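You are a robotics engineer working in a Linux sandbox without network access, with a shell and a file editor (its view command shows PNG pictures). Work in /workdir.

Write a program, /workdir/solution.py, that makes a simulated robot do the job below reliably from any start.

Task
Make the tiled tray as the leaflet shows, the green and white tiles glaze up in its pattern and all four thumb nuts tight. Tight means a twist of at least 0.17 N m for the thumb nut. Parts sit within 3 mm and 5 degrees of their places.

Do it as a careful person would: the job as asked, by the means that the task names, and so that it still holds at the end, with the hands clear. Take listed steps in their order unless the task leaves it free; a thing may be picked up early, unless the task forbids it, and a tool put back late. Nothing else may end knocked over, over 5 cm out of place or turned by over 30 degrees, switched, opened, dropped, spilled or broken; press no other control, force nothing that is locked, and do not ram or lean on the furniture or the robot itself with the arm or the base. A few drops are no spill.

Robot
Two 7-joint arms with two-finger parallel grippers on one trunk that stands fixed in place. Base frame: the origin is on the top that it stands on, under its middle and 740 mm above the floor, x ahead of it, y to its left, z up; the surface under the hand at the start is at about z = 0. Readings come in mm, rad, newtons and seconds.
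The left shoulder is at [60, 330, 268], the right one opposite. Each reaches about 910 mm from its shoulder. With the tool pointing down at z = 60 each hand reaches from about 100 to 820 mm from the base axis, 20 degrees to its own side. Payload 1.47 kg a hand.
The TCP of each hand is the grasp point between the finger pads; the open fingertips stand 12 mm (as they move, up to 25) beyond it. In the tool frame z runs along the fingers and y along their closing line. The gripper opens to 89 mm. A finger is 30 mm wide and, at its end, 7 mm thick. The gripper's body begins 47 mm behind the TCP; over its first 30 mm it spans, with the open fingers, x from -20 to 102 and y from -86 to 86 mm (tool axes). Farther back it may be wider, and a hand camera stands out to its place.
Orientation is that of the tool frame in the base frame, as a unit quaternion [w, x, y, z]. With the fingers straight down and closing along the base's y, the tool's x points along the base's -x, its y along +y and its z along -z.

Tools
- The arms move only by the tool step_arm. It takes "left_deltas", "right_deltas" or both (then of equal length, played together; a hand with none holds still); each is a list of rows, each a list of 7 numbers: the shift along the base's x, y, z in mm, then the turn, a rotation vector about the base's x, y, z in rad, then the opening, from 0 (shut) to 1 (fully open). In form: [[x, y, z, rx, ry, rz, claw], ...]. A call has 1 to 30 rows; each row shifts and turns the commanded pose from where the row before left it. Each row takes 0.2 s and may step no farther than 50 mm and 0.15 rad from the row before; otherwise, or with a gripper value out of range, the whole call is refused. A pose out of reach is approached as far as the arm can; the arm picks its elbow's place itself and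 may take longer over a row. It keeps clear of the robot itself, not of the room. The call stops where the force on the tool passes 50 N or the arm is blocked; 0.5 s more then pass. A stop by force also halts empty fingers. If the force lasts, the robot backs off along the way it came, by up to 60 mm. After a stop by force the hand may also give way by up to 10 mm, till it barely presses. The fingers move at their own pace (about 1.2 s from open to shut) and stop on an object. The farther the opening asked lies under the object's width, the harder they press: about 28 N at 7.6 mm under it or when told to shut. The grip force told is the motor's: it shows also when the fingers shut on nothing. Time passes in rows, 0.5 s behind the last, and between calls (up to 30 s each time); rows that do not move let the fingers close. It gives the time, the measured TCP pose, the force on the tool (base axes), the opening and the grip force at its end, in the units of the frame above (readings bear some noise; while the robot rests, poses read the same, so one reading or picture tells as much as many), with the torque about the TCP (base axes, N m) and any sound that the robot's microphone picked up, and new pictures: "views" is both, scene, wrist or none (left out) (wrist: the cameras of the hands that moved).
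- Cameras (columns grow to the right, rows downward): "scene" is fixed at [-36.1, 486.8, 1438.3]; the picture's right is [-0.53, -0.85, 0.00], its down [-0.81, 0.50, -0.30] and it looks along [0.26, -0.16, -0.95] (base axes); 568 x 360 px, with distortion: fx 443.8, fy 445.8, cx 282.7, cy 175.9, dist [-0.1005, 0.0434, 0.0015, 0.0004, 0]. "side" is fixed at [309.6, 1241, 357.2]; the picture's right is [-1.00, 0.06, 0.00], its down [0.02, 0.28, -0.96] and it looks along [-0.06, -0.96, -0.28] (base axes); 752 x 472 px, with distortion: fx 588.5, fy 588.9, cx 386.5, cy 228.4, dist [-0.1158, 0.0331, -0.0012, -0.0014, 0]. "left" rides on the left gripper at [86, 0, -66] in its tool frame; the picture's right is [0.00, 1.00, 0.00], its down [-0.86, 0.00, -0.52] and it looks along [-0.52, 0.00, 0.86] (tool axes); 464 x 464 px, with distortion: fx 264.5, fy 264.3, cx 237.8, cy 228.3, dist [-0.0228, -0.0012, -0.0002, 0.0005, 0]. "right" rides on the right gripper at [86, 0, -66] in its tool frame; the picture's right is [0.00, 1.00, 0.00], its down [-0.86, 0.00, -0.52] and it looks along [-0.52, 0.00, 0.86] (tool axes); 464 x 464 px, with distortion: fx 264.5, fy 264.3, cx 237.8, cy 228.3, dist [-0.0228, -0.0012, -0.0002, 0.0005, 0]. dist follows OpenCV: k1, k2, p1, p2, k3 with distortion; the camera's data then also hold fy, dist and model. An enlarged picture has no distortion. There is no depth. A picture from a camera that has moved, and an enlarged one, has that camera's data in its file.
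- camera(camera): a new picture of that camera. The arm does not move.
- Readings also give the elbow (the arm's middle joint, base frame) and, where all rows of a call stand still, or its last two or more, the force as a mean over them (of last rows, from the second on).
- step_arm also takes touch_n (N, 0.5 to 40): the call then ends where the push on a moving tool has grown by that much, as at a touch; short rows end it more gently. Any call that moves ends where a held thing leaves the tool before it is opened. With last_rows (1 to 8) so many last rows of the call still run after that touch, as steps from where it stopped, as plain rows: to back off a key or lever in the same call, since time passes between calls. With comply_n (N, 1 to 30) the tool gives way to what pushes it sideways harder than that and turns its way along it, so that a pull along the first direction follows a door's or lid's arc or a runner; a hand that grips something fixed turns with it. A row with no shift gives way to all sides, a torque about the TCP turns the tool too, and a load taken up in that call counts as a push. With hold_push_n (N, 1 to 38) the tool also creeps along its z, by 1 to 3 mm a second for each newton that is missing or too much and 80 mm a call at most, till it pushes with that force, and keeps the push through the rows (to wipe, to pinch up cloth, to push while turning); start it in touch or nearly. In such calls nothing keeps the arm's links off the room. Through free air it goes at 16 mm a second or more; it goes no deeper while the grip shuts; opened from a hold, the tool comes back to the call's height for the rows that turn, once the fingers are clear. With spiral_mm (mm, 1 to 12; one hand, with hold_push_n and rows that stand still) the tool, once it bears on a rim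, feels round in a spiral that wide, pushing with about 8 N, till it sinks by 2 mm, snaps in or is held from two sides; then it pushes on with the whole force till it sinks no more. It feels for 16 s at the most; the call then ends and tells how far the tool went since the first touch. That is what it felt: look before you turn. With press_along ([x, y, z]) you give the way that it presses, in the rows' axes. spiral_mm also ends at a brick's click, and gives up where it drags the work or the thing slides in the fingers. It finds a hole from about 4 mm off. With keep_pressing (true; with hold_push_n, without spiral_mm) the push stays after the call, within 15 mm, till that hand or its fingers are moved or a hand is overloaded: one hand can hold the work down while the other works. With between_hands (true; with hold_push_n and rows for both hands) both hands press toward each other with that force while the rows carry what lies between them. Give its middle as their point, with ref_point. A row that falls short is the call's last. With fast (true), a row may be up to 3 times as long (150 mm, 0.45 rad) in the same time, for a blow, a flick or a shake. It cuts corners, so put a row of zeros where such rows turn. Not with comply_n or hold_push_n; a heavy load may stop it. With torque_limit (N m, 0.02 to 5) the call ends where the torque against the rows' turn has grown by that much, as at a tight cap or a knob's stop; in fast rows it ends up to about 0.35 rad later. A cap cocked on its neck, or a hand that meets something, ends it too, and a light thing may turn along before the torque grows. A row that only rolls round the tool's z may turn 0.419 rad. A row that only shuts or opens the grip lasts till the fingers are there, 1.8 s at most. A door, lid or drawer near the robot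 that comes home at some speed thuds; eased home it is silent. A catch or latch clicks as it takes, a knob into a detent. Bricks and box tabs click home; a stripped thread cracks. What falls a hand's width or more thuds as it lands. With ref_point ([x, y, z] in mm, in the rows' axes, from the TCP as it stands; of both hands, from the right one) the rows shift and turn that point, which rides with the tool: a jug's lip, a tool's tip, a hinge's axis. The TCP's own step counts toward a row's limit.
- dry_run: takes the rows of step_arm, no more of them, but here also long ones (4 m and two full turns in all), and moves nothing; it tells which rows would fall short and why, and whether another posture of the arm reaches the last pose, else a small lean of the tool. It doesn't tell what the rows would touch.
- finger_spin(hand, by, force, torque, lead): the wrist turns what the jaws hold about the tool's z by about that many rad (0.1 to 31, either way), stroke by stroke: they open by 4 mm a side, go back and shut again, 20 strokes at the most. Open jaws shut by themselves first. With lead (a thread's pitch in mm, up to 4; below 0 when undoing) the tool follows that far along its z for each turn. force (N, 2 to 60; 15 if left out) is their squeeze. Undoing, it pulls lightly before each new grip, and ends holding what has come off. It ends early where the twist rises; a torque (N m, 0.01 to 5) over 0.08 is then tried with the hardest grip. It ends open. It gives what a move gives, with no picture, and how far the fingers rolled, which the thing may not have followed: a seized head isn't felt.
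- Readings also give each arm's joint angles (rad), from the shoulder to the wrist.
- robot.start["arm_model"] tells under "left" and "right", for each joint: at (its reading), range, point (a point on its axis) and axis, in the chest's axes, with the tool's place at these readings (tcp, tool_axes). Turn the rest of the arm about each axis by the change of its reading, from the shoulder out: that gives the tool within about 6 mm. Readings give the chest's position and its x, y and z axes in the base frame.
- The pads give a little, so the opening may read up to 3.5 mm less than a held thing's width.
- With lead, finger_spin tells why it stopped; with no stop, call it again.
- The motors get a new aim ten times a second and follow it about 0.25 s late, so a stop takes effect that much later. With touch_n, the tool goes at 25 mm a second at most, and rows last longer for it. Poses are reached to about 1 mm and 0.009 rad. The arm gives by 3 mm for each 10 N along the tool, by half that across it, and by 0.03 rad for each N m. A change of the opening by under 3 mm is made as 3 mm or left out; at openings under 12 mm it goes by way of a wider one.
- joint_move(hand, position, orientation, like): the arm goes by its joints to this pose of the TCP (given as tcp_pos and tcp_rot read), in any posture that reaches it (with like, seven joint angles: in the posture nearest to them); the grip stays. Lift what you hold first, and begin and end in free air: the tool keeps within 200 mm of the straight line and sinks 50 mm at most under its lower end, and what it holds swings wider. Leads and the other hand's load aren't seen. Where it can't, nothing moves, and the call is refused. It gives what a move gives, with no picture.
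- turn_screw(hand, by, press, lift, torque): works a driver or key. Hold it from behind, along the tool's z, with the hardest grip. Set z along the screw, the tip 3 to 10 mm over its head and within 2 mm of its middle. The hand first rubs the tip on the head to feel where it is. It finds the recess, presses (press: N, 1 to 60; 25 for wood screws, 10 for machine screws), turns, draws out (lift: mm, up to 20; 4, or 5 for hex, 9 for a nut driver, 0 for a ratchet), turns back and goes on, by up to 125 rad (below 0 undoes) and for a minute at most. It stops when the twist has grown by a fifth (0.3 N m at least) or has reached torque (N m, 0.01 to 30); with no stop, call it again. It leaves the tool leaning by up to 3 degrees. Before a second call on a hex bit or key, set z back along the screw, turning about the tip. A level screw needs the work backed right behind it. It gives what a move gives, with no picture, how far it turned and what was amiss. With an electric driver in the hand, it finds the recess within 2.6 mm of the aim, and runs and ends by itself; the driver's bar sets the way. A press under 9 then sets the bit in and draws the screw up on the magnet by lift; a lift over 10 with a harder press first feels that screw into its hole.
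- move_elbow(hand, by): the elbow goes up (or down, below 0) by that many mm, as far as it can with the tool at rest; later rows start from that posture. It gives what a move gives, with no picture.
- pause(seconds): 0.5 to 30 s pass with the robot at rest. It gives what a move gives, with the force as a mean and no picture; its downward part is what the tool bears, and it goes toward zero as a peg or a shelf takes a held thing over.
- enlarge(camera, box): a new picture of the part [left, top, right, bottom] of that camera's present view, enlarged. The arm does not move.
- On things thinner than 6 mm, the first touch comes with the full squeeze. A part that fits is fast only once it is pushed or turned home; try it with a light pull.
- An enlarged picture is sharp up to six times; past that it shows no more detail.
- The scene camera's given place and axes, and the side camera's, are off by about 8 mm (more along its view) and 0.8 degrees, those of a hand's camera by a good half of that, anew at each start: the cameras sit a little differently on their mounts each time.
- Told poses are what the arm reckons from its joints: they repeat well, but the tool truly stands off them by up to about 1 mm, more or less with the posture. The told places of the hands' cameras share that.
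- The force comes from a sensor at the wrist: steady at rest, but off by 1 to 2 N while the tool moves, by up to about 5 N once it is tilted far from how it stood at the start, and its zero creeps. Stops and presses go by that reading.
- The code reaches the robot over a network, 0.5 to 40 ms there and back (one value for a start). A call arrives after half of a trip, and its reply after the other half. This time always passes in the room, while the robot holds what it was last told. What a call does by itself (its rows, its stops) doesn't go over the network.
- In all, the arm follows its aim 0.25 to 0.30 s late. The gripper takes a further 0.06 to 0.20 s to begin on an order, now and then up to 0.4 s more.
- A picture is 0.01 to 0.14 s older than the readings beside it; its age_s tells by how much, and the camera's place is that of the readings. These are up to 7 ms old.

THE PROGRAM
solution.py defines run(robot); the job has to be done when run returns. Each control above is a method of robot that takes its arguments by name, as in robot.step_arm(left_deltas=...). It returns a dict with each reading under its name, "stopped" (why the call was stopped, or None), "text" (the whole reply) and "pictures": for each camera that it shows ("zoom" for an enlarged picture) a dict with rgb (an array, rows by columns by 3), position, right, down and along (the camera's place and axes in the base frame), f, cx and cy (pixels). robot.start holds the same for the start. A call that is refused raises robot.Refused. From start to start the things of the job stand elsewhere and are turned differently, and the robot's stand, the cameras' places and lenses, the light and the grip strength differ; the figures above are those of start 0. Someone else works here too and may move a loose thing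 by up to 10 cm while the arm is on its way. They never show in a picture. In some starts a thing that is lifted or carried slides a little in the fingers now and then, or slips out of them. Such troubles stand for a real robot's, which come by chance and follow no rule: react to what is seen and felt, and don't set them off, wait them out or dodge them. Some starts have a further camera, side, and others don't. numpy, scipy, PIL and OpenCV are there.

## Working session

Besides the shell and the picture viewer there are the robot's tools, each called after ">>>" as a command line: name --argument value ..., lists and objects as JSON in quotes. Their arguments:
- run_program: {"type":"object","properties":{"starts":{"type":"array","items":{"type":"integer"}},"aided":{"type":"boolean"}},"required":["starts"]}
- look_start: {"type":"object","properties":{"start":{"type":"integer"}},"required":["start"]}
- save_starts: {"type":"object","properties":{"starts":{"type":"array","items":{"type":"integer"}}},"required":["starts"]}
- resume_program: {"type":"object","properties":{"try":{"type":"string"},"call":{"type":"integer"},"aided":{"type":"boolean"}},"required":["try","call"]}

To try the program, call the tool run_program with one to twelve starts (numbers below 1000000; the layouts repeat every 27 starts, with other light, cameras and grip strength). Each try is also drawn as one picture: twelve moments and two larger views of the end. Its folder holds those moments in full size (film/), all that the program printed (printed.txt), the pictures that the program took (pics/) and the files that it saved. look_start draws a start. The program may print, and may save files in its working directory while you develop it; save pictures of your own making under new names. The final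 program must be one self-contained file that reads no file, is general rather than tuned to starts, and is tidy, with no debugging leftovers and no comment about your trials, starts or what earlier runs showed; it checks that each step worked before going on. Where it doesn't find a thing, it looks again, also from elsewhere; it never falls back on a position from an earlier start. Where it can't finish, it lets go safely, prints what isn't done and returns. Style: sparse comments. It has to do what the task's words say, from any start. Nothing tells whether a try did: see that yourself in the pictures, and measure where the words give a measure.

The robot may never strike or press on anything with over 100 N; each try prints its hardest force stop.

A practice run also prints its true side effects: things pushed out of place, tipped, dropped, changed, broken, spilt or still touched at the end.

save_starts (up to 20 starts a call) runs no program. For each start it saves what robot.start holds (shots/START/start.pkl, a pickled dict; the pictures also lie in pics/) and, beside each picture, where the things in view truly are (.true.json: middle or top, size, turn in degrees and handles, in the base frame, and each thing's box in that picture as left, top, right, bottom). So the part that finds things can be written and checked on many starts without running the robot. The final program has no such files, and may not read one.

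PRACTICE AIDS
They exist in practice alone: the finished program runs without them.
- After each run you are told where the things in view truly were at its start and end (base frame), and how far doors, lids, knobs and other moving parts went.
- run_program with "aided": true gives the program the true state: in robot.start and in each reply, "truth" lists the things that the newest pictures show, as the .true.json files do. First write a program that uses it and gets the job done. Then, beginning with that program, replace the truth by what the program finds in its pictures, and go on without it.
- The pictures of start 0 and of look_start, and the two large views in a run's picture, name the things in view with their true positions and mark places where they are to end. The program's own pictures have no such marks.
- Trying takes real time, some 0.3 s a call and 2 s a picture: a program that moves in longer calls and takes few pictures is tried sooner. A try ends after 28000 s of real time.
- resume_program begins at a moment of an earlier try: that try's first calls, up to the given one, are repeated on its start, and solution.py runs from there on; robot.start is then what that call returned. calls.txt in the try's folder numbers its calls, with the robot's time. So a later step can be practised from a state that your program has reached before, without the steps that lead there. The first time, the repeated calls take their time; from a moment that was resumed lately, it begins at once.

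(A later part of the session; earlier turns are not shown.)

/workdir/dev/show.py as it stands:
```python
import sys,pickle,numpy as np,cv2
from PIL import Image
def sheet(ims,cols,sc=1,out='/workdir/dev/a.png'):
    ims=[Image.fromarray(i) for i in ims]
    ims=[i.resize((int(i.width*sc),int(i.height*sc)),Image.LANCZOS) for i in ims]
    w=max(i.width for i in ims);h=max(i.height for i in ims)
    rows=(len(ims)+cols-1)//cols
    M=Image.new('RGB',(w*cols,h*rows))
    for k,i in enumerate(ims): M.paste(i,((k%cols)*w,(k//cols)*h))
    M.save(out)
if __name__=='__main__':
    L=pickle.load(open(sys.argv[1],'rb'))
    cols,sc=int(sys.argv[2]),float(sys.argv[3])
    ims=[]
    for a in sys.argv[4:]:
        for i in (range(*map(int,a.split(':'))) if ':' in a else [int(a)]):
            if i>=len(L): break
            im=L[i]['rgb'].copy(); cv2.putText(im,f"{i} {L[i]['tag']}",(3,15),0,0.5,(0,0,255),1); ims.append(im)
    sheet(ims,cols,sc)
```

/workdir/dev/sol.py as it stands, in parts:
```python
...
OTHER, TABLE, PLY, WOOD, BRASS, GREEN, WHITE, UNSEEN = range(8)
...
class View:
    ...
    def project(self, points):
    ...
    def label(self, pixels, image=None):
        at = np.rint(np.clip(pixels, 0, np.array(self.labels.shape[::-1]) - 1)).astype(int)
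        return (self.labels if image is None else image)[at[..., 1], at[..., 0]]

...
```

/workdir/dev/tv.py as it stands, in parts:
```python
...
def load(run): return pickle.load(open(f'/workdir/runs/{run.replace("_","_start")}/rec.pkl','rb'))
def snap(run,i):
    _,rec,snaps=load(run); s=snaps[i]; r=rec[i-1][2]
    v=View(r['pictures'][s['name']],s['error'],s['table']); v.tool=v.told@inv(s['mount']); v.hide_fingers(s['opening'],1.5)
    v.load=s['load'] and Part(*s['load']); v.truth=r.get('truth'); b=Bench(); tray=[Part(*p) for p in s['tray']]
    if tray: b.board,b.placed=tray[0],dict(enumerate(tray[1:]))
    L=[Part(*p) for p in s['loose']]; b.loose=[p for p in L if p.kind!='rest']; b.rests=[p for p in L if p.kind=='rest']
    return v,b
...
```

```bash
cd /workdir && grep -v " go \|new\|gone\|raise_elbow\|KEY\|confirm\|inspect\|-> True \['" runs/013_start1/out.txt | cut -c1-150 | awk '$1>394' | grep -v gauge_load | head -120
```

```text
 397  612   touch (434.1,319.1,44.4|97.9) 4 -> 0.30 F[-0.5  0.5  2.8] dev[ 0.  -0.1  0.  -6.3] open18.1
 402  616  put_in S5
 402  616   pick L gt(195.7,616.2,9.5|17.8) G(-44 t0 g67) 0
 407  631    touch (156.4,606.7,37.1|17.9) 0 -> 0.76 F[0.3 0.2 0. ] dev[ 1.1 -0.8  0.8 -9.4] open66.9
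 415  651   touch (361.4,116.1,37.3|98.9 t0.5) 2.50 -> -1.28 F[ 0.5  0.1 -0.3] dev[  0.1  -0.8  -0.  -10.6] open49.2
 417  652  drag gt(354.0,160.2,10.0|98.0) [-7.3 42.3]
 421  658   touch (354.0,160.2,44.4|98.0) 4 -> 0.20 F[0.3 0.4 0.5] dev[ 0.5 -0.5  0.  -8.2] open18.4
 426  665  drag gt(343.8,198.1,10.0|99.0) [2.8 3.7]
 430  671   touch (343.8,198.1,44.4|99.0) 4 -> 3.10 F[0.5 0.5 0.2] dev[ 0.8 -1.1  0.  -9.6] open18.4
 430  671   MISHAP the green tile is not at the height that was expected
 430  671  free_hands
 435  675  drag gt(343.8,198.2,10.0|99.0) [2.8 3.6]
 439  683   touch (343.8,198.2,44.4|-171.0) 4 -> 0.10 F[-0.2  0.1  1.2] dev[ 0.1 -0.   0.  -9.3] open17.7
 447  691  put_in S6
 447  691   pick L gt(221.0,542.2,6.9|17.8) G(0 t0 g67) 3.14
 450  695    MISHAP the green tile is no longer where it was
 450  695  free_hands
 455  706  put_in S6
 455  706   pick L gt(415.2,552.6,6.6|5.4) G(0 t0 g67) 3.14
 459  713    touch (418.1,557.2,37.1|-174.6) 0 -> 0.46 F[0.  0.1 0. ] dev[ -0.2  -0.2   0.5 -10.3] open66.9
 466  727   touch (348.3,343.8,36.7|-170.6) 2.50 -> -0.75 F[-0.1  0.   0.6] dev[  0.1  -1.    0.  -17.7] open49.2
 468  728  drag gt(348.4,341.8,10.0|-171.8) [  2.3 -11.7]
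 472  734   touch (348.4,341.8,44.4|-171.8) 4 -> 0.30 F[0.3 0.1 0.2] dev[ 0.2 -1.   0.  -9.4] open18.4
 480  744  drag gt(350.4,332.3,10.0|-173.2) [ 2.7 -1.4]
 483  750   touch (350.4,332.3,44.4|-83.2) 4 -> 0.20 F[0.4 0.  0.1] dev[ -0.4  -0.5   0.  -13.2] open18.4
 488  754  drag gt(352.0,331.4,10.0|-173.4) [ 1.6 -0.3]
 491  760   touch (352.0,331.4,44.4|-83.4) 4 -> 0.20 F[ 0.4  0.  -0.1] dev[ -0.4  -0.8   0.  -16.9] open17.7
 500  772  put_in S7
 500  772   pick L gt(399.1,724.3,5.9|5.4) G(0 t0 g67) 3.14
 505  781    touch (401.4,720.1,35.7|-174.7) 0 -> 0.34 F[0.3 0.3 0.1] dev[  0.2  -1.4   0.3 -15.1] open66.9
 512  798   touch (429.6,176.9,35.0|-170.6) 2.50 -> -0.91 F[0.5 0.4 0. ] dev[  0.8  -1.1  -0.  -13.7] open48.8
 514  799  drag gt(429.9,174.8,10.0|-172.0) [-2.5 14.1]
 518  805   touch (429.9,174.8,44.4|-172.0) 4 -> 0.30 F[0.1 0.4 0.5] dev[  0.3  -1.5   0.  -14.7] open18.4
 525  813  drag gt(349.0,200.4,10.0|99.1) [-1.1  1.3]
 528  820   touch (349.0,200.4,44.4|-170.9) 4 -> 0.30 F[ 0.1  0.3 -0.1] dev[  0.5  -1.4   0.  -13.8] open18.1
 535  827  put_in S8
 535  827   pick R sr(649.5,-39.8,-0.4|124.9) G(0 t0 g36) 3.14
 539  838    touch (648.2,-37.8,36.4|-54.8) 0 -> -0.60 F[0.1 0.8 0.4] dev[-0.9 -0.5 -0.6  2. ] open35.5
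 549  856   touch (408.5,151.5,45.5|-170.8) 2.50 -> 17.74 F[0.1 0.2 0.6] dev[-0.5 -0.7  0.  -3.6] open18.1
 557  868   touch (409.6,151.4,45.6|-170.7) 2.50 -> 7.04 F[0.3 0.3 0.4] dev[-0.   0.1  0.3 -0.6] open18.1
 563  878   touch (409.8,150.8,45.6|-170.7) 2.50 -> 0.04 F[0.1 0.7 0.8] dev[-0.1  0.2  0.   0.1] open18.1
 573  897  drag gt(348.9,332.0,10.0|-172.8) [2.  0.3]
 576  903   touch (348.9,332.0,44.4|97.2) 4 -> 0.10 F[-0.8  0.8  2.1] dev[ -0.   -0.7   0.  -15. ] open18.4
 581  908  drag gt(428.9,188.3,10.0|-170.6) [-3.5  1.5]
 584  914   touch (428.9,188.3,44.4|99.4) 4 -> 0.10 F[-0.2  0.3  0.1] dev[  0.4  -0.8   0.  -16. ] open17.7
 589  919  put_in S9
 589  919   move_aside sr(182.0,258.3,-0.1|80.1) [[L G(0 t0 g36)]]
 589  919    pick L sr(182.0,258.3,-0.1|80.1) G(-40 t26 g36) 0
 593  926     touch (175.0,218.4,33.9|80.1 t25.8) 0 -> 0.44 F[-0.1 -0.4 -0.4] dev[  0.3  -1.    0.  -10.4] open35.9
 595  929    set_aside L [[L G(0 t0 g36)]] []
 601  939     touch (201.0,-106.0,33.9|140.1 t25.8) 6 -> -0.56 F[ 0.  -0.3  0. ] dev[  0.7  -1.1  -0.2 -15.6] open18.1
 603  941   pick L sr(169.2,-79.6,0.0|139.2) G(0 t0 g36) 0
 608  947    touch (168.0,-80.3,36.4|139.6) 0 -> 0.20 F[-0.1  0.1  0. ] dev[  0.5  -1.2   0.2 -16.5] open36.9
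 616  960   touch (373.2,370.3,45.2|-170.9 t0.6) 2.50 -> 18.16 F[-0.3  0.4  0. ] dev[  0.9  -1.2  -0.  -19. ] open18.1
 623  968   touch (372.7,370.2,45.1|-170.9 t0.6) 2.50 -> 18.36 F[-0.1  0.4  0.4] dev[  1.1  -1.5   0.1 -10.7] open18.1
 630  977   touch (372.0,369.0,44.9|-170.9 t1.0) 2.50 -> 18.17 F[0.2 0.4 0.6] dev[  1.1  -1.5  -0.  -10.8] open18.1
 637  985   touch (371.8,370.8,44.9|-171.0 t1.2) 2.50 -> 18.38 F[-0.7  0.2  0.9] dev[  0.3  -1.4  -0.  -17.3] open18.1
 640  987   track view -> False ['0.55/0.15/0.20'] b(389.9,259.4,0.0|-81.5) err[ 0.9 -0.6]-0.5
 640  987   relocate_tray [L]
 648  999   touch (368.9,369.7,45.0|-170.5 t1.4) 2.50 -> 18.37 F[-0.4  0.2  0.6] dev[  0.2  -1.3   0.  -14.9] open18.1
 651 1001   track view -> False ['0.56/0.15/0.20'] b(386.9,259.2,0.0|-81.0) err[-2.1 -0.8]-0.0
 651 1001   relocate_tray [L]
 659 1013   touch (372.2,370.0,44.8|-170.9 t1.4) 2.50 -> 18.07 F[-0.4  0.2  0.6] dev[  0.9  -1.6  -0.  -10. ] open18.1
 659 1013  free_hands
 660 1014   set_aside L
 665 1020    touch (327.1,462.1,36.1|-170.6 t2.9) 6 -> 1.48 F[-0.2  0.2 -0.3] dev[  1.1  -1.3  -0.  -11.1] open18.1
 673 1037  put_in S9
 673 1037   pick L sr(320.8,458.4,0.0|-171.6) G(0 t0 g36) 0
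 677 1044    touch (325.6,459.5,36.4|-171.6) 0 -> 1.00 F[-0.1  0.2 -0.1] dev[  0.7  -1.1   1.  -14.8] open36.5
 685 1055   touch (370.7,369.9,46.0|-170.8) 2.50 -> 16.96 F[0.3 0.4 0.3] dev[  1.2  -1.3  -0.  -16.1] open18.1
 692 1064   touch (371.4,369.9,46.0|-171.0 t1.4) 2.50 -> 17.88 F[-0.2  0.3  0.6] dev[  0.9  -1.6  -0.  -13.5] open18.1
 699 1073   touch (371.2,369.1,45.7|-170.9 t1.7) 2.50 -> 16.98 F[ 0.1  0.3 -0.8] dev[  0.6  -2.1  -0.  -16.5] open18.1
 706 1082   touch (370.5,370.6,45.5|-171.0 t3.5) 2.50 -> 18.00 F[0.  0.2 0.4] dev[ 0.7  0.9 -0.   0.7] open18.1
 709 1083   track view -> False ['0.59/0.13/0.18'] b(389.7,259.4,0.0|-81.5) err[ 0.7 -0.6]-0.5
 709 1083   relocate_tray [L]
 717 1095   touch (366.4,369.0,45.2|-170.3 t3.2) 2.50 -> 18.53 F[ 0.   0.2 -0.4] dev[ 1.1  0.7 -0.  -5.4] open18.1
 720 1097   track view -> False ['0.55/0.14/0.19'] b(388.3,259.3,0.0|-80.9) err[-0.7 -0.7]0.1
 720 1097   relocate_tray [L]
 728 1111   touch (371.1,369.9,45.2|-170.9 t3.2) 2.50 -> 7.81 F[ 0.   0.1 -0.5] dev[ 1.1  0.3 -0.   0.2] open18.1
 728 1111  free_hands
 729 1112   set_aside L
 735 1121    touch (236.7,68.5,37.3|159.4 t3.7) 6 -> 0.57 F[ 0.   0.2 -0.9] dev[ 1.9 -0.  -0.  -0.5] open18.1
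 743 1135  put_in S9
 743 1135   pick L sr(231.5,70.0,0.0|159.0) G(0 t0 g36) 0
 748 1143    touch (236.6,68.4,36.4|159.1) 0 -> 0.60 F[-0.1  0.4 -0.4] dev[ 1.2 -0.   0.6 -1.4] open36.5
 756 1156   touch (372.0,370.1,45.8|-171.0) 2.50 -> 17.97 F[-0.7  0.1 -0.5] dev[ 1.6  0.  -0.   1.4] open18.1
 763 1165   touch (372.7,370.1,45.9|-171.0) 2.50 -> 18.15 F[-0.4  0.2 -0.2] dev[ 2.3  0.4 -0.   1.2] open18.1
 770 1175   touch (371.4,369.1,45.7|-171.0) 2.50 -> 9.80 F[-0.4  0.4 -1. ] dev[ 1.7  0.7 -0.   0.7] open18.1
 777 1183   touch (371.9,371.0,45.7|-170.9) 2.50 -> 18.02 F[-0.6  0.1  0. ] dev[ 1.5  0.2 -0.  -0.5] open18.1
 784 1193   touch (371.7,370.0,45.8|-170.9 t0.4) 2.50 -> 6.75 F[-0.4  0.2 -0.9] dev[ 1.6  0.4 -0.  -0.6] open18.1
 791 1202   touch (373.1,370.3,45.7|-171.0) 2.50 -> 18.17 F[-0.2  0.2 -0.3] dev[ 1.6  0.8 -0.   1.4] open18.1
 791 1202  free_hands
 792 1202   set_aside L
 797 1213    touch (351.9,-49.8,36.9|159.4) 6 -> 0.05 F[-0.1  0.3  0. ] dev[ 1.7  0.3 -0.  -5.1] open18.1
 805 1227  put_in S9
 805 1227   pick L sr(351.8,-49.7,0.0|158.7) G(0 t0 g36) 0
 809 1234    touch (352.2,-49.7,36.4|158.9) 0 -> 0.20 F[ 0.2  0.  -0.3] dev[ 1.6  0.2  0.2 -1.2] open35.9
 817 1247   touch (372.2,370.3,45.5|-170.9) 2.50 -> 16.85 F[ 0.1 -0.1  0.1] dev[ 1.5  0.2 -0.  -6.1] open18.1
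 824 1255   touch (373.1,370.3,45.6|-171.0) 2.50 -> 18.04 F[ 0.3 -0.1  0.1] dev[ 1.7  0.2  0.  -5.6] open18.1
 831 1264   touch (373.7,369.5,45.7|-171.0) 2.50 -> 18.18 F[-0.1  0.1 -0.1] dev[ 1.8  1.1 -0.  -4.9] open18.1
 838 1272   touch (373.4,371.6,45.6|-171.0) 2.50 -> 18.13 F[ 0.  -0.1  0.3] dev[ 2.9  0.8 -0.  -4.5] open18.1
 845 1281   touch (372.4,370.5,45.5|-171.0) 2.50 -> 16.26 F[ 0.4  0.2 -0.6] dev[ 1.4  0.6 -0.  -5.2] open18.1
 852 1290   touch (374.1,370.4,45.4|-171.0 t0.3) 2.50 -> 18.28 F[0.1 0.1 0.6] dev[ 2.1  1.2  0.1 -5.6] open18.1
 852 1290  free_hands
 853 1290   set_aside L
 857 1299    touch (471.7,-19.7,36.6|159.5 t0.6) 6 -> 0.01 F[ 0.5 -0.1  0. ] dev[ 1.6  0.9  0.  -2.5] open18.1
 865 1313  put_in S9
 865 1313   pick L sr(471.7,-19.2,0.0|158.9) G(0 t0 g36) 0
 869 1320    touch (471.3,-19.1,36.4|159.1) 0 -> -0.10 F[0.3 0.2 0.2] dev[ 1.8  1.1 -0.1 -5.3] open35.5
 878 1334   touch (372.3,370.2,45.3|-171.0) 2.50 -> 18.06 F[0.  0.3 0.4] dev[ 1.1  0.4 -0.  -6.6] open18.1
 886 1344   touch (373.0,370.4,45.3|-171.0 t0.3) 2.50 -> 18.28 F[0.5 0.3 0.4] dev[ 2.5  0.6 -0.  -5. ] open18.1
 894 1353   touch (372.9,369.5,45.3|-171.0 t0.3) 2.50 -> 18.13 F[0.1 0.1 0.2] dev[ 2.3  1.  -0.  -5.7] open18.1
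 902 1362   touch (372.6,371.4,45.2|-171.0 t0.4) 2.50 -> 18.27 F[0.5 0.2 0.4] dev[ 2.4  0.7 -0.  -5.3] open18.1
 910 1371   touch (371.8,370.3,45.2|-171.0 t0.5) 2.50 -> 17.66 F[ 0.2  0.  -0.3] dev[ 1.5  0.5 -0.  -5.3] open18.1
 918 1381   touch (374.3,370.8,45.3|-171.0 t0.3) 2.50 -> 18.38 F[ 0.  -0.2  0.8] dev[ 2.6  1.   0.1 -4.7] open18.1
 918 1381  free_hands
 919 1382   set_aside L
 924 1389    touch (383.2,461.4,36.5|-170.6 t0.4) 6 -> -0.38 F[-0.2 -0.1  0.5] dev[ 1.9 -0.  -0.  -4.2] open18.1
 933 1407  put_in S9
 933 1407   pick L sr(381.9,460.1,0.0|-171.3) G(0 t0 g36) 0
```

```bash
cd /workdir/dev && python3 -c "
from tv import *
_,rec,snaps=load('013_4')
for i in sorted(snaps)[:110]:
    v,b=snap('013_4',i); p=v.project(np.array([256,583,17.]))
    if v.label(p)!=UNSEEN: print(i,snaps[i]['name'],p,v.label(p),v.table)
" | head -20
```

```text
25 left [ 55.91 297.56] 6 [0.2  0.   5.21]
29 left [269.25 411.74] 6 [0.2  0.   5.19]
82 left [166.87 410.72] 6 [0.19 0.   5.15]
103 left [251.79 418.87] 6 [0.2  0.   5.07]
105 left [248.99 366.63] 6 [0.19 0.01 5.13]
272 left [244.27 420.01] 6 [0.2  0.01 5.06]
300 left [248.16 421.61] 6 [0.2  0.01 5.12]
333 left [343.46 409.28] 6 [0.2  0.01 5.08]
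```

```bash
cd /workdir/dev && python3 tv.py 3 1.1 013_4:105n 105ln 25n 25ln 77 77l; cd ..; grep -v " go \|raise_elbow\|KEY\|confirm\|inspect\|-> True \['" runs/013_start1/out.txt | cut -c1-150 | awk '$1>933' | grep -v gauge_load | tail -70
```

```text
1060 1703  drag gt(346.7,202.1,10.0|99.6) [-1.7  0.8]
1063 1708   touch (346.7,202.1,44.4|99.6) 4 -> 0.20 F[ 0.3 -0.2  0.1] dev[0.5 0.1 0.  0.5] open17.7
1072 1724  put_in S11
1072 1724   pick L tn(492.8,46.4,-0.1|99.7) G(0 t0 g40) 0.52
1076 1731    touch (492.5,46.5,31.4|122.4) 0 -> 0.64 F[ 0.5 -0.2 -0.1] dev[0.4 0.7 0.6 7.1] open39.5
1080 1738   track view -> False ['0.55/0.19/0.47'] b(387.9,260.6,0.0|-81.5) err[-1.1  0.6]-0.5
1080 1738   relocate_tray [L]
1088 1750    touch (285.9,356.5,62.2|-111.8) -2 -> 6.94 F[ 0.2  0.  -0.2] dev[ 0.2  0.3 -0.   0. ] open21.3
1092 1755   start_thread L (285.9,356.5,62.2|-111.8) -> True F[-1.3  0.6 -3.9] dev[-0.   1.1  0.1 -3.8] open21.3
1099 1766  drag wt(363.0,283.8,10.0|-172.0) [-2.4  0.2]
1102 1772   touch (363.0,283.8,44.4|-82.0) 4 -> 0.00 F[ 0.6 -0.1 -0.1] dev[ 0.2  0.7  0.  -3. ] open17.7
1112 1785  drag wt(417.0,238.2,10.0|-171.6) [-1.7  2.1]
1116 1792   touch (417.0,238.2,44.4|98.4) 4 -> 0.00 F[0.6 0.1 0. ] dev[ 0.7  0.8  0.  -2.9] open18.4
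1127 1810  drag gt(353.8,333.4,10.0|-172.5) [-3.4  0.4]
1130 1815   touch (353.8,333.4,44.4|97.5) 4 -> 0.30 F[0.1 0.3 1.1] dev[ 1.   1.9  0.  -5.7] open17.7
1139 1831  drag gt(426.9,191.0,10.0|-171.5) [-4.3 -0.2]
1142 1837   touch (426.9,191.0,44.4|98.5) 4 -> 0.30 F[0.3 0.2 0. ] dev[ 0.5  2.3  0.  -8.1] open18.1
1151 1853   forget tn(285.4,361.3,36.7|130.5)
1151 1853   MISHAP a thumb nut is not in its place
1151 1853  free_hands
1172 1898  put_in S11
1172 1898   pick L tn(197.4,6.8,-0.0|-154.0) G(0 t0 g40) 5.24
1177 1908    touch (197.7,6.7,31.4|137.6) 0 -> 0.44 F[0.2 0.2 0.3] dev[-0.1 -0.2  0.4  3.8] open40.1
1181 1914   track view -> False ['0.53/0.19/0.45'] b(389.6,260.8,0.0|-81.6) err[ 0.6 -0.2]-0.6
1181 1914   relocate_tray [L]
1189 1925    touch (284.8,358.9,61.8|-112.0) -2 -> 14.63 F[ 0.  -0.2  0.7] dev[-0.6  0.4  4.6  0.1] open21.3
1193 1930   start_thread L (284.8,358.9,61.8|-112.0) -> True F[ 0.2 -0.1 -0.2] dev[-0.7 -0.9  0.   0.6] open21.3
1203 1951  drag gt(350.0,332.1,10.0|-172.2) [4.8 0.6]
1207 1964   touch (350.0,332.1,44.4|-172.2) 4 -> 0.10 F[-0.8  0.1  3.2] dev[-0.  -0.5  0.   5.3] open17.7
1217 1980  drag wt(359.3,282.2,10.0|-171.8) [2.8 0.6]
1220 1987   touch (359.3,282.2,44.4|-171.8) 4 -> 0.20 F[-0.3  0.   1.8] dev[-0.4  0.1  0.   3.3] open18.1
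1231 2009  drag wt(363.9,281.3,10.0|-172.1) [-2.5  1.4]
1234 2016   touch (363.9,281.3,44.4|-172.1) 4 -> 0.20 F[-0.2  0.5  1.1] dev[-1.3 -0.4  0.   8. ] open17.7
1245 2038  drag gt(349.0,202.3,10.0|99.0) [-1.7  1.1]
1248 2046   touch (349.0,202.3,44.4|-171.0) 4 -> 0.10 F[-0.3  0.1  2.1] dev[-0.2  0.1  0.   7.7] open17.7
1259 2066  put_in S12
1259 2066   move_aside tn(126.2,188.4,-0.0|104.8) [[R G(0 t0 g40)]]
1259 2066    pick L tn(126.2,188.4,-0.0|104.8) G(-11 t26 g40) 1.05
1264 2080     touch (136.8,185.5,31.4|164.8 t25.8) 0 -> -0.43 F[ 0.6 -0.3  0.6] dev[-1.1 -1.7 -0.2  0.1] open39.5
1266 2083    set_aside L [[R G(0 t0 g40)]] []
1270 2090     touch (240.6,97.9,32.0|164.8 t24.5) 6 -> -1.52 F[ 0.6 -0.3  0.4] dev[-1.3 -2.3  0.1 -3.4] open22.0
1272 2092   pick L tn(226.8,98.2,0.0|164.6) G(0 t0 g40) 0.00
1276 2098    touch (228.3,97.8,31.4|174.4) 0 -> -0.66 F[0.2 0.1 0.4] dev[-0.4  0.6 -0.7  1. ] open41.2
1284 2110    touch (317.8,139.6,61.3|-171.9) -2 -> 6.44 F[-0.1  0.1  0.8] dev[-0.5  0.7  0.   0.8] open21.3
1288 2115   start_thread L (317.8,139.6,61.3|-171.9) -> True F[ 0.9  1.8 -5.6] dev[-0.4  0.9 -1.   2.4] open21.3
1296 2131  drag gt(354.1,333.6,10.0|-172.6) [-4.5 -0.1]
1300 2137   touch (354.1,333.6,44.4|97.4) 4 -> -0.10 F[0.5 0.5 1.3] dev[-0.   1.2  0.  -2.4] open18.1
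1309 2154   forget tn(283.7,359.2,45.0|130.4)
1309 2154   MISHAP a thumb nut is not in its place
1309 2154  free_hands
1326 2186  put_in S11
1349 2217   MISHAP no thumb nut was found
1349 2217  free_hands
1370 2259  put_in S11
1391 2292   MISHAP no thumb nut was found
1391 2292  free_hands
1413 2335  put_in S11
1437 2379   MISHAP no thumb nut was found
1437 2379  free_hands
1445 2398   MISHAP the right hand did not get to its aim
1445 2398  free_hands
1467 2436  put_in S11
1490 2480   MISHAP no thumb nut was found
1490 2480  free_hands
1512 2518  put_in S11
1541 2564   MISHAP no thumb nut was found
1541 2564  free_hands
1563 2603  put_in S11
1577 2636   MISHAP the right hand did not get to its aim
1577 2636  free_handsTraceback (most recent call last):
  File "/workdir/dev/tv.py", line 31, in <module>
    i=int(a.rstrip('lnt')); v,b=snap(run,i)
                                ~~~~^^^^^^^
  File "/workdir/dev/tv.py", line 20, in snap
    _,rec,snaps=load(run); s=snaps[i]; r=rec[i-1][2]
                             ~~~~~^^^
KeyError: 77
```

View /workdir/dev/a.png

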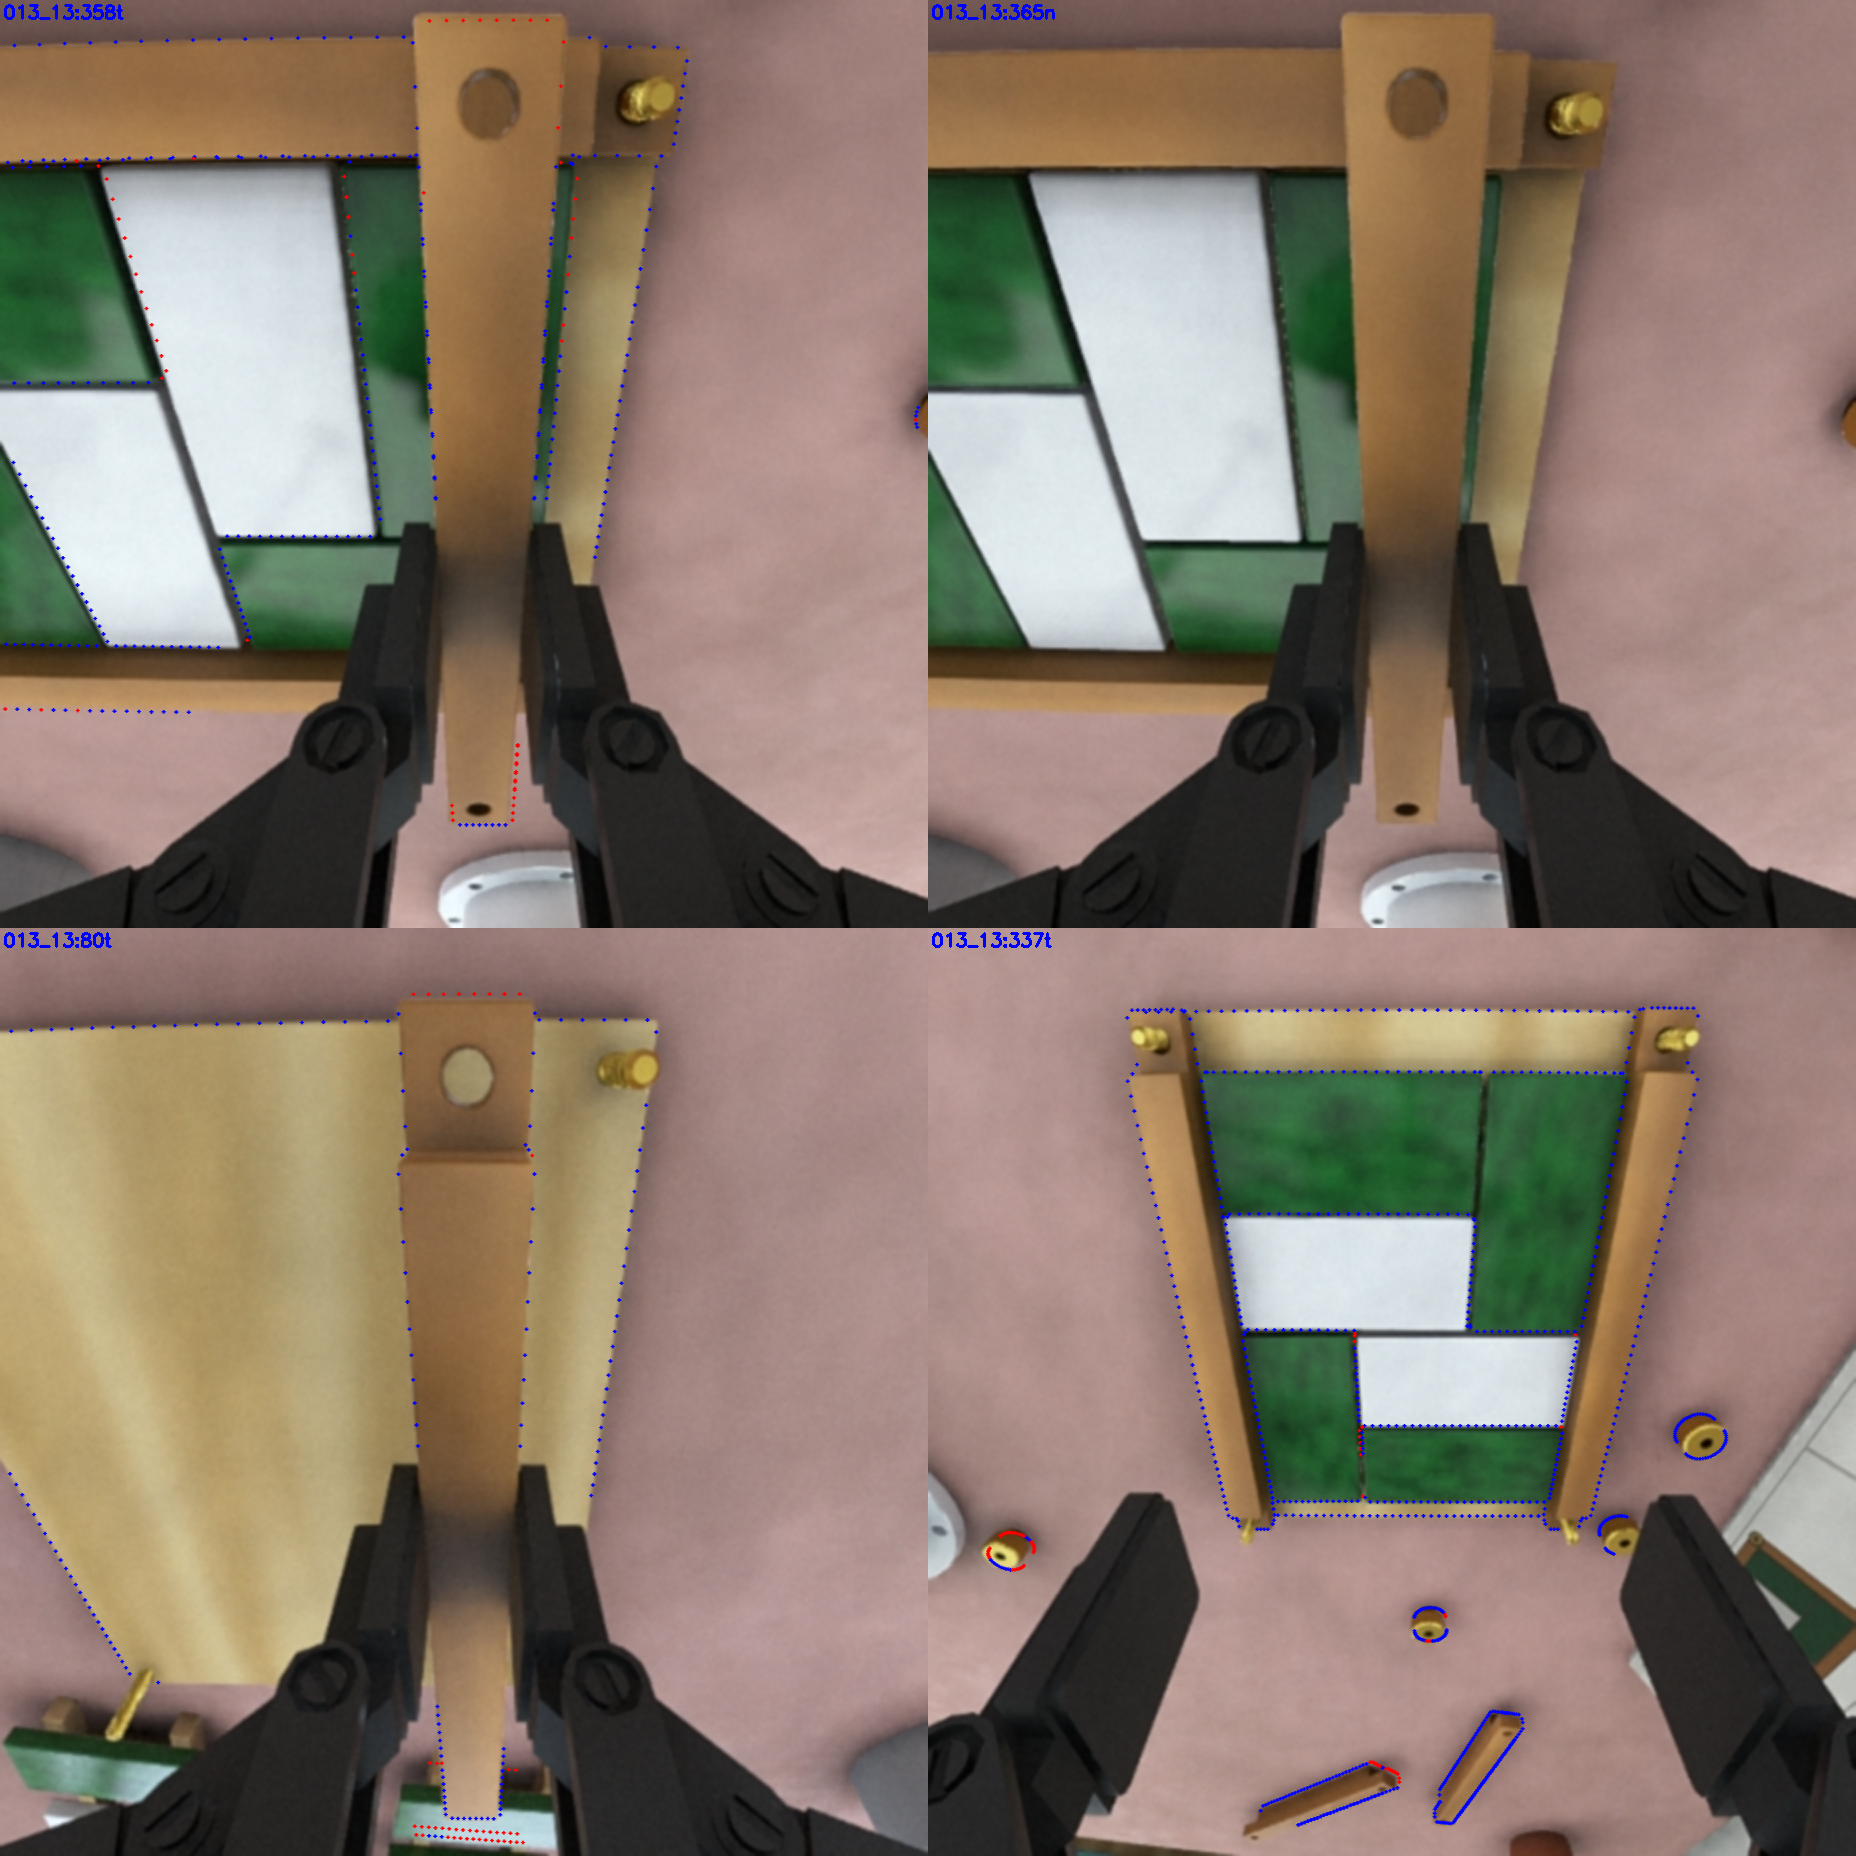

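```bash
cd /workdir/dev && sed -i 's/    _,rec,snaps=load(run); s=snaps\[i\]; r=rec\[i-1\]\[2\]/    _,rec,snaps=load(run); i=min(snaps,key=lambda k:abs(k-i-.1)); s=snaps[i]; r=rec[i-1][2]/' tv.py && python3 tv.py 3 1.0 013_4:105n 105ln 25n 25ln 77 77l
```

```text
(no output)
```

View /workdir/dev/a.png

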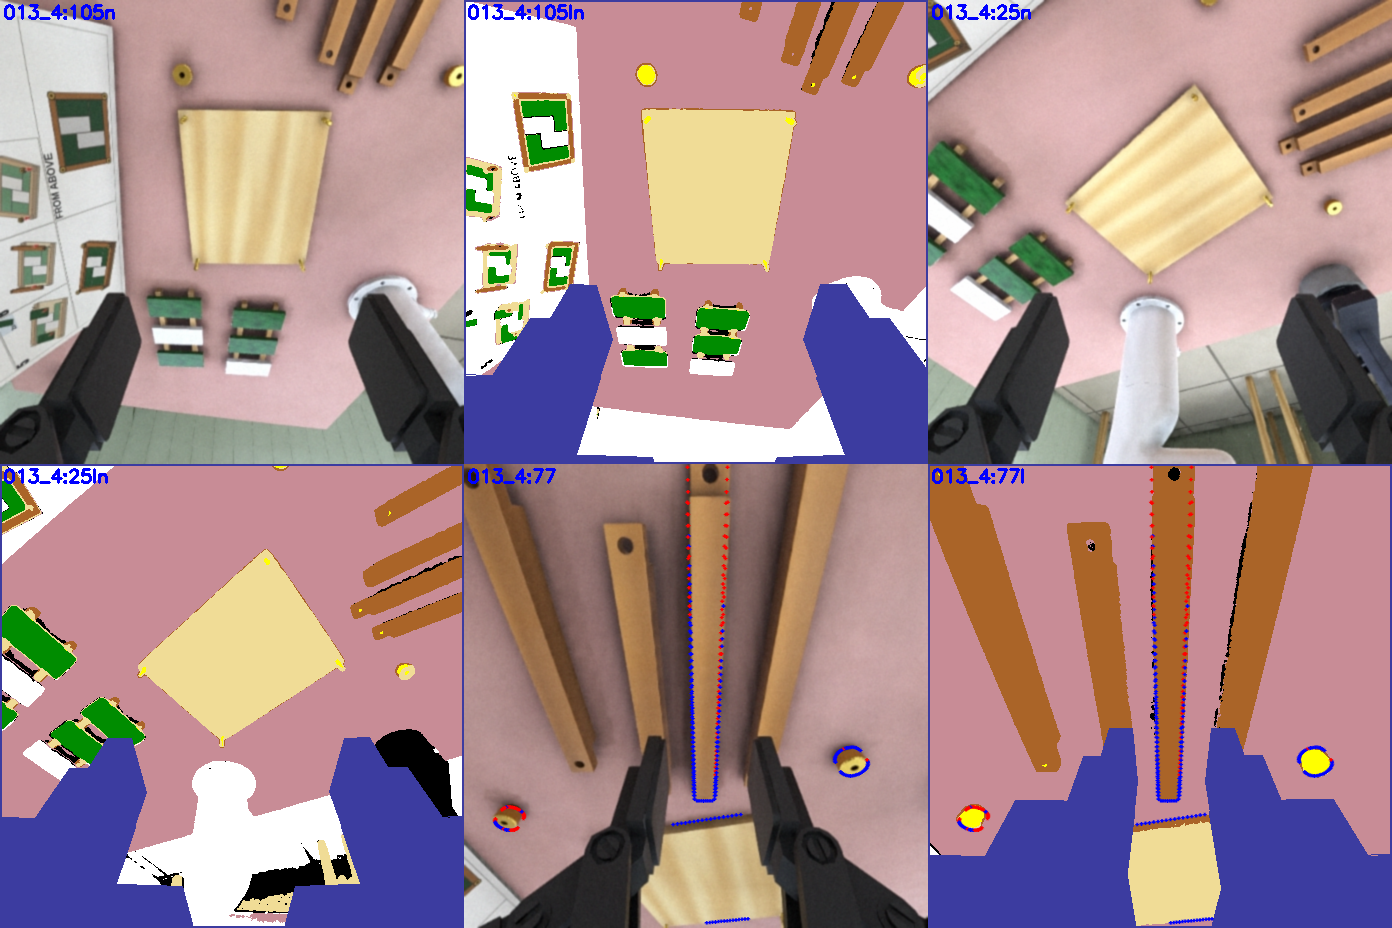

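```bash
cd /workdir/dev && awk '$1>=1120 && $1<=1203' ../runs/013_start1/out.txt | grep "confirm\|track" | cut -c1-175 | sed 's/confirm view //' | head -48; python3 tv.py 3 1.3 013_1:132 1080t 1146 1151l 640t 1200
```

```text
1122 1797   track view -> True ['0.81/0.39/0.15'] b(386.8,262.2,0.0|-81.9) err[-2.2  1.2]-0.9
1122 1797   lr(303.3,250.5,10.3|97.8) -> True ['1.00/0.27/15.00', '1.00/0.31/0.32'] rel(-0.2,-84.4,10.3|179.7) err[0.3 1.5 0.3]-1.2
1122 1797   lr(471.8,275.1,11.1|98.6) -> False ['1.00/0.27/15.00', '1.00/0.27/15.00'] rel(-0.9,85.9,11.1|-179.5) err[-2.2  1.1  1.1]0.6
1122 1797   wt(360.5,284.1,10.0|-171.9) -> True ['1.00/0.50/0.31'] rel(-25.4,-23.0,10.0|-90.1) err[ 0.5  1.1 -0.5]0.1
1122 1797   wt(417.0,241.6,10.0|-172.7) -> True ['1.00/0.54/0.26'] rel(24.6,27.0,10.0|-90.9) err[-1.   1.6 -0.5]-0.7
1122 1797   gt(431.4,319.0,10.0|98.7) -> True ['1.00/0.50/0.49'] rel(-50.0,52.1,10.0|-179.4) err[-0.6 -0.  -0.5]0.7
1122 1797   gt(346.6,204.4,10.0|97.9) -> True ['1.00/0.67/0.20'] rel(51.5,-48.0,10.0|179.8) err[-0.4  1.4 -0.5]-0.1
1122 1797   gt(354.5,333.4,10.0|-172.6) -> True ['1.00/0.48/0.40'] rel(-75.1,-22.0,10.0|-90.8) err[ 0.5  0.4 -0.5]-0.6
1122 1797   gt(424.6,190.3,10.0|-171.6) -> True ['1.00/0.82/0.23'] rel(76.5,27.3,10.0|-89.7) err[-1.4  0.3 -0.5]-0.6
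1122 1797   sr(402.5,151.3,10.0|-172.0) -> True ['1.00/0.84/0.30'] rel(111.9,-0.2,10.0|-90.1) err[-2.5  0.3  0. ]0.0
1122 1797   sr(372.4,372.2,11.2|-171.6) -> True ['0.82/0.60/0.38'] rel(-111.0,1.3,11.2|-89.8) err[1.4 1.2 1.2]-0.6
1122 1797   tn(487.7,164.4,30.0|-81.9) -> True ['0.93/1.00/0.18'] rel(111.0,86.0,30.0|-0.0) err[-2.3  0.4  0. ]
1122 1797   tn(285.9,361.1,36.7|130.4) -> False ['1.00/1.00/0.53'] rel(-112.2,-86.0,36.7|-147.7) err[-1.1  3.1  1.7]
1124 1802   track view -> True ['0.86/0.39/0.13'] b(389.1,261.7,0.0|-82.1) err[0.1 0.7]-1.1
1124 1802   lr(474.1,274.3,11.1|98.4) -> False ['1.00/0.27/15.00', '1.00/0.27/15.00'] rel(-0.9,85.9,11.1|-179.5) err[0.1 0.3 1.1]0.4
1124 1802   tn(288.6,361.1,36.7|130.2) -> True ['0.97/1.00/0.21'] rel(-112.2,-86.0,36.7|-147.7) err[1.6 3.1 1.7]
1127 1810   track view -> True ['0.81/0.44/0.11'] b(386.3,262.2,0.0|-81.8) err[-2.7  1.2]-0.8
1127 1810   lr(471.2,275.4,11.1|98.7) -> False ['1.00/0.26/15.00', '1.00/0.26/15.00'] rel(-0.9,85.9,11.1|-179.5) err[-2.8  1.4  1.1]0.7
1135 1819   track view -> True ['0.84/0.40/0.14'] b(386.6,262.2,0.0|-81.9) err[-2.4  1.2]-0.9
1135 1819   lr(303.1,250.4,10.3|97.8) -> True ['1.00/0.27/15.00', '0.96/0.32/0.30'] rel(-0.2,-84.4,10.3|179.7) err[0.1 1.4 0.3]-1.2
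1135 1819   lr(471.5,275.2,11.1|98.6) -> False ['1.00/0.26/15.00', '1.00/0.26/15.00'] rel(-0.9,85.9,11.1|-179.5) err[-2.5  1.2  1.1]0.6
1135 1819   wt(360.2,284.0,10.0|-171.8) -> True ['1.00/0.65/0.31'] rel(-25.4,-23.1,10.0|-90.0) err[ 0.2  1.  -0.5]0.2
1135 1819   wt(416.7,241.8,10.0|-172.8) -> True ['1.00/0.44/0.48'] rel(24.4,26.9,10.0|-90.9) err[-1.3  1.8 -0.5]-0.8
1135 1819   gt(433.4,319.3,10.0|97.2) -> True ['1.00/0.48/0.50'] rel(-50.0,54.4,10.0|179.0) err[ 1.4  0.3 -0.5]-0.8
1135 1819   gt(346.5,204.4,10.0|97.9) -> True ['1.00/0.67/0.20'] rel(51.5,-47.9,10.0|179.8) err[-0.5  1.4 -0.5]-0.1
1135 1819   gt(350.2,333.7,10.0|-172.6) -> True ['1.00/0.48/0.41'] rel(-75.9,-25.9,10.0|-90.8) err[-0.8  0.7 -0.5]-0.6
1135 1819   gt(424.4,190.3,10.0|-171.6) -> False ['1.00/0.64/15.00', '1.00/0.64/15.00'] rel(76.5,27.3,10.0|-89.7) err[-1.6  0.3 -0.5]-0.6
1135 1819   sr(402.3,151.4,10.0|-172.0) -> True ['1.00/0.84/0.29'] rel(111.9,-0.2,10.0|-90.1) err[-2.7  0.4  0. ]0.0
1135 1819   sr(372.2,372.2,11.2|-171.6) -> True ['1.00/0.61/0.37'] rel(-111.0,1.3,11.2|-89.8) err[1.2 1.2 1.2]-0.6
1135 1819   tn(487.5,164.5,30.0|-81.9) -> True ['0.93/1.00/0.18'] rel(111.0,86.0,30.0|0.0) err[-2.5  0.5  0. ]
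1135 1819   tn(285.6,361.0,36.7|130.5) -> False ['0.92/1.00/0.53'] rel(-112.2,-86.0,36.7|-147.7) err[-1.4  3.   1.7]
1137 1825   track view -> True ['0.90/0.37/0.13'] b(388.9,261.8,0.0|-82.1) err[-0.1  0.8]-1.1
1137 1825   lr(473.8,274.4,11.1|98.4) -> False ['1.00/0.27/15.00', '1.00/0.27/15.00'] rel(-0.9,85.9,11.1|-179.5) err[-0.2  0.4  1.1]0.4
1137 1825   gt(426.4,189.7,10.0|-171.8) -> False ['1.00/0.30/15.00', '1.00/0.30/15.00'] rel(76.5,27.3,10.0|-89.7) err[ 0.4 -0.3 -0.5]-0.8
1137 1825   tn(288.4,361.1,36.7|130.2) -> True ['0.97/1.00/0.21'] rel(-112.2,-86.0,36.7|-147.7) err[1.4 3.1 1.7]
1139 1831   track view -> True ['0.80/0.41/0.11'] b(386.7,262.4,0.0|-81.8) err[-2.3  1.4]-0.8
1139 1831   lr(471.6,275.6,11.1|98.7) -> False ['1.00/0.26/15.00', '1.00/0.26/15.00'] rel(-0.9,85.9,11.1|-179.5) err[-2.4  1.6  1.1]0.7
1139 1831   gt(426.9,191.0,10.0|-171.5) -> True ['1.00/0.83/0.29'] rel(76.4,29.6,10.0|-89.7) err[ 0.9  1.  -0.5]-0.5
1147 1842   track view -> True ['0.77/0.39/0.14'] b(387.7,262.0,0.0|-81.8) err[-1.3  1. ]-0.8
1147 1842   lr(304.2,250.2,10.3|97.9) -> False ['1.00/0.27/15.00', '0.89/0.32/0.36'] rel(-0.2,-84.4,10.3|179.7) err[1.2 1.2 0.3]-1.1
1147 1842   lr(472.6,275.1,11.1|98.7) -> False ['0.94/0.39/15.00', '0.94/0.39/15.00'] rel(-0.9,85.9,11.1|-179.5) err[-1.4  1.1  1.1]0.7
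1147 1842   wt(360.1,283.8,10.0|-171.8) -> True ['1.00/0.68/0.30'] rel(-25.5,-24.3,10.0|-90.0) err[ 0.1  0.8 -0.5]0.2
1147 1842   wt(416.6,241.3,10.0|-172.3) -> True ['1.00/0.68/0.24'] rel(24.7,25.7,10.0|-90.5) err[-1.4  1.3 -0.5]-0.3
1147 1842   gt(432.7,318.8,10.0|97.2) -> True ['1.00/0.48/0.45'] rel(-49.8,52.6,10.0|179.0) err[ 0.7 -0.2 -0.5]-0.8
1147 1842   gt(346.3,203.8,10.0|97.5) -> True ['0.96/0.67/0.25'] rel(51.7,-49.3,10.0|179.4) err[-0.7  0.8 -0.5]-0.5
1147 1842   gt(349.7,333.3,10.0|-172.8) -> True ['1.00/0.49/0.42'] rel(-75.9,-27.5,10.0|-91.0) err[-1.3  0.3 -0.5]-0.8
1147 1842   gt(423.4,190.3,10.0|-171.6) -> True ['1.00/0.82/0.19'] rel(76.1,25.1,10.0|-89.8) err[-0.6  0.3 -0.5]-0.6
1147 1842   sr(403.4,151.2,10.0|-171.9) -> True ['0.88/0.71/0.42'] rel(111.9,-0.2,10.0|-90.1) err[-1.6  0.2  0. ]0.1
1080t False
640t False
```

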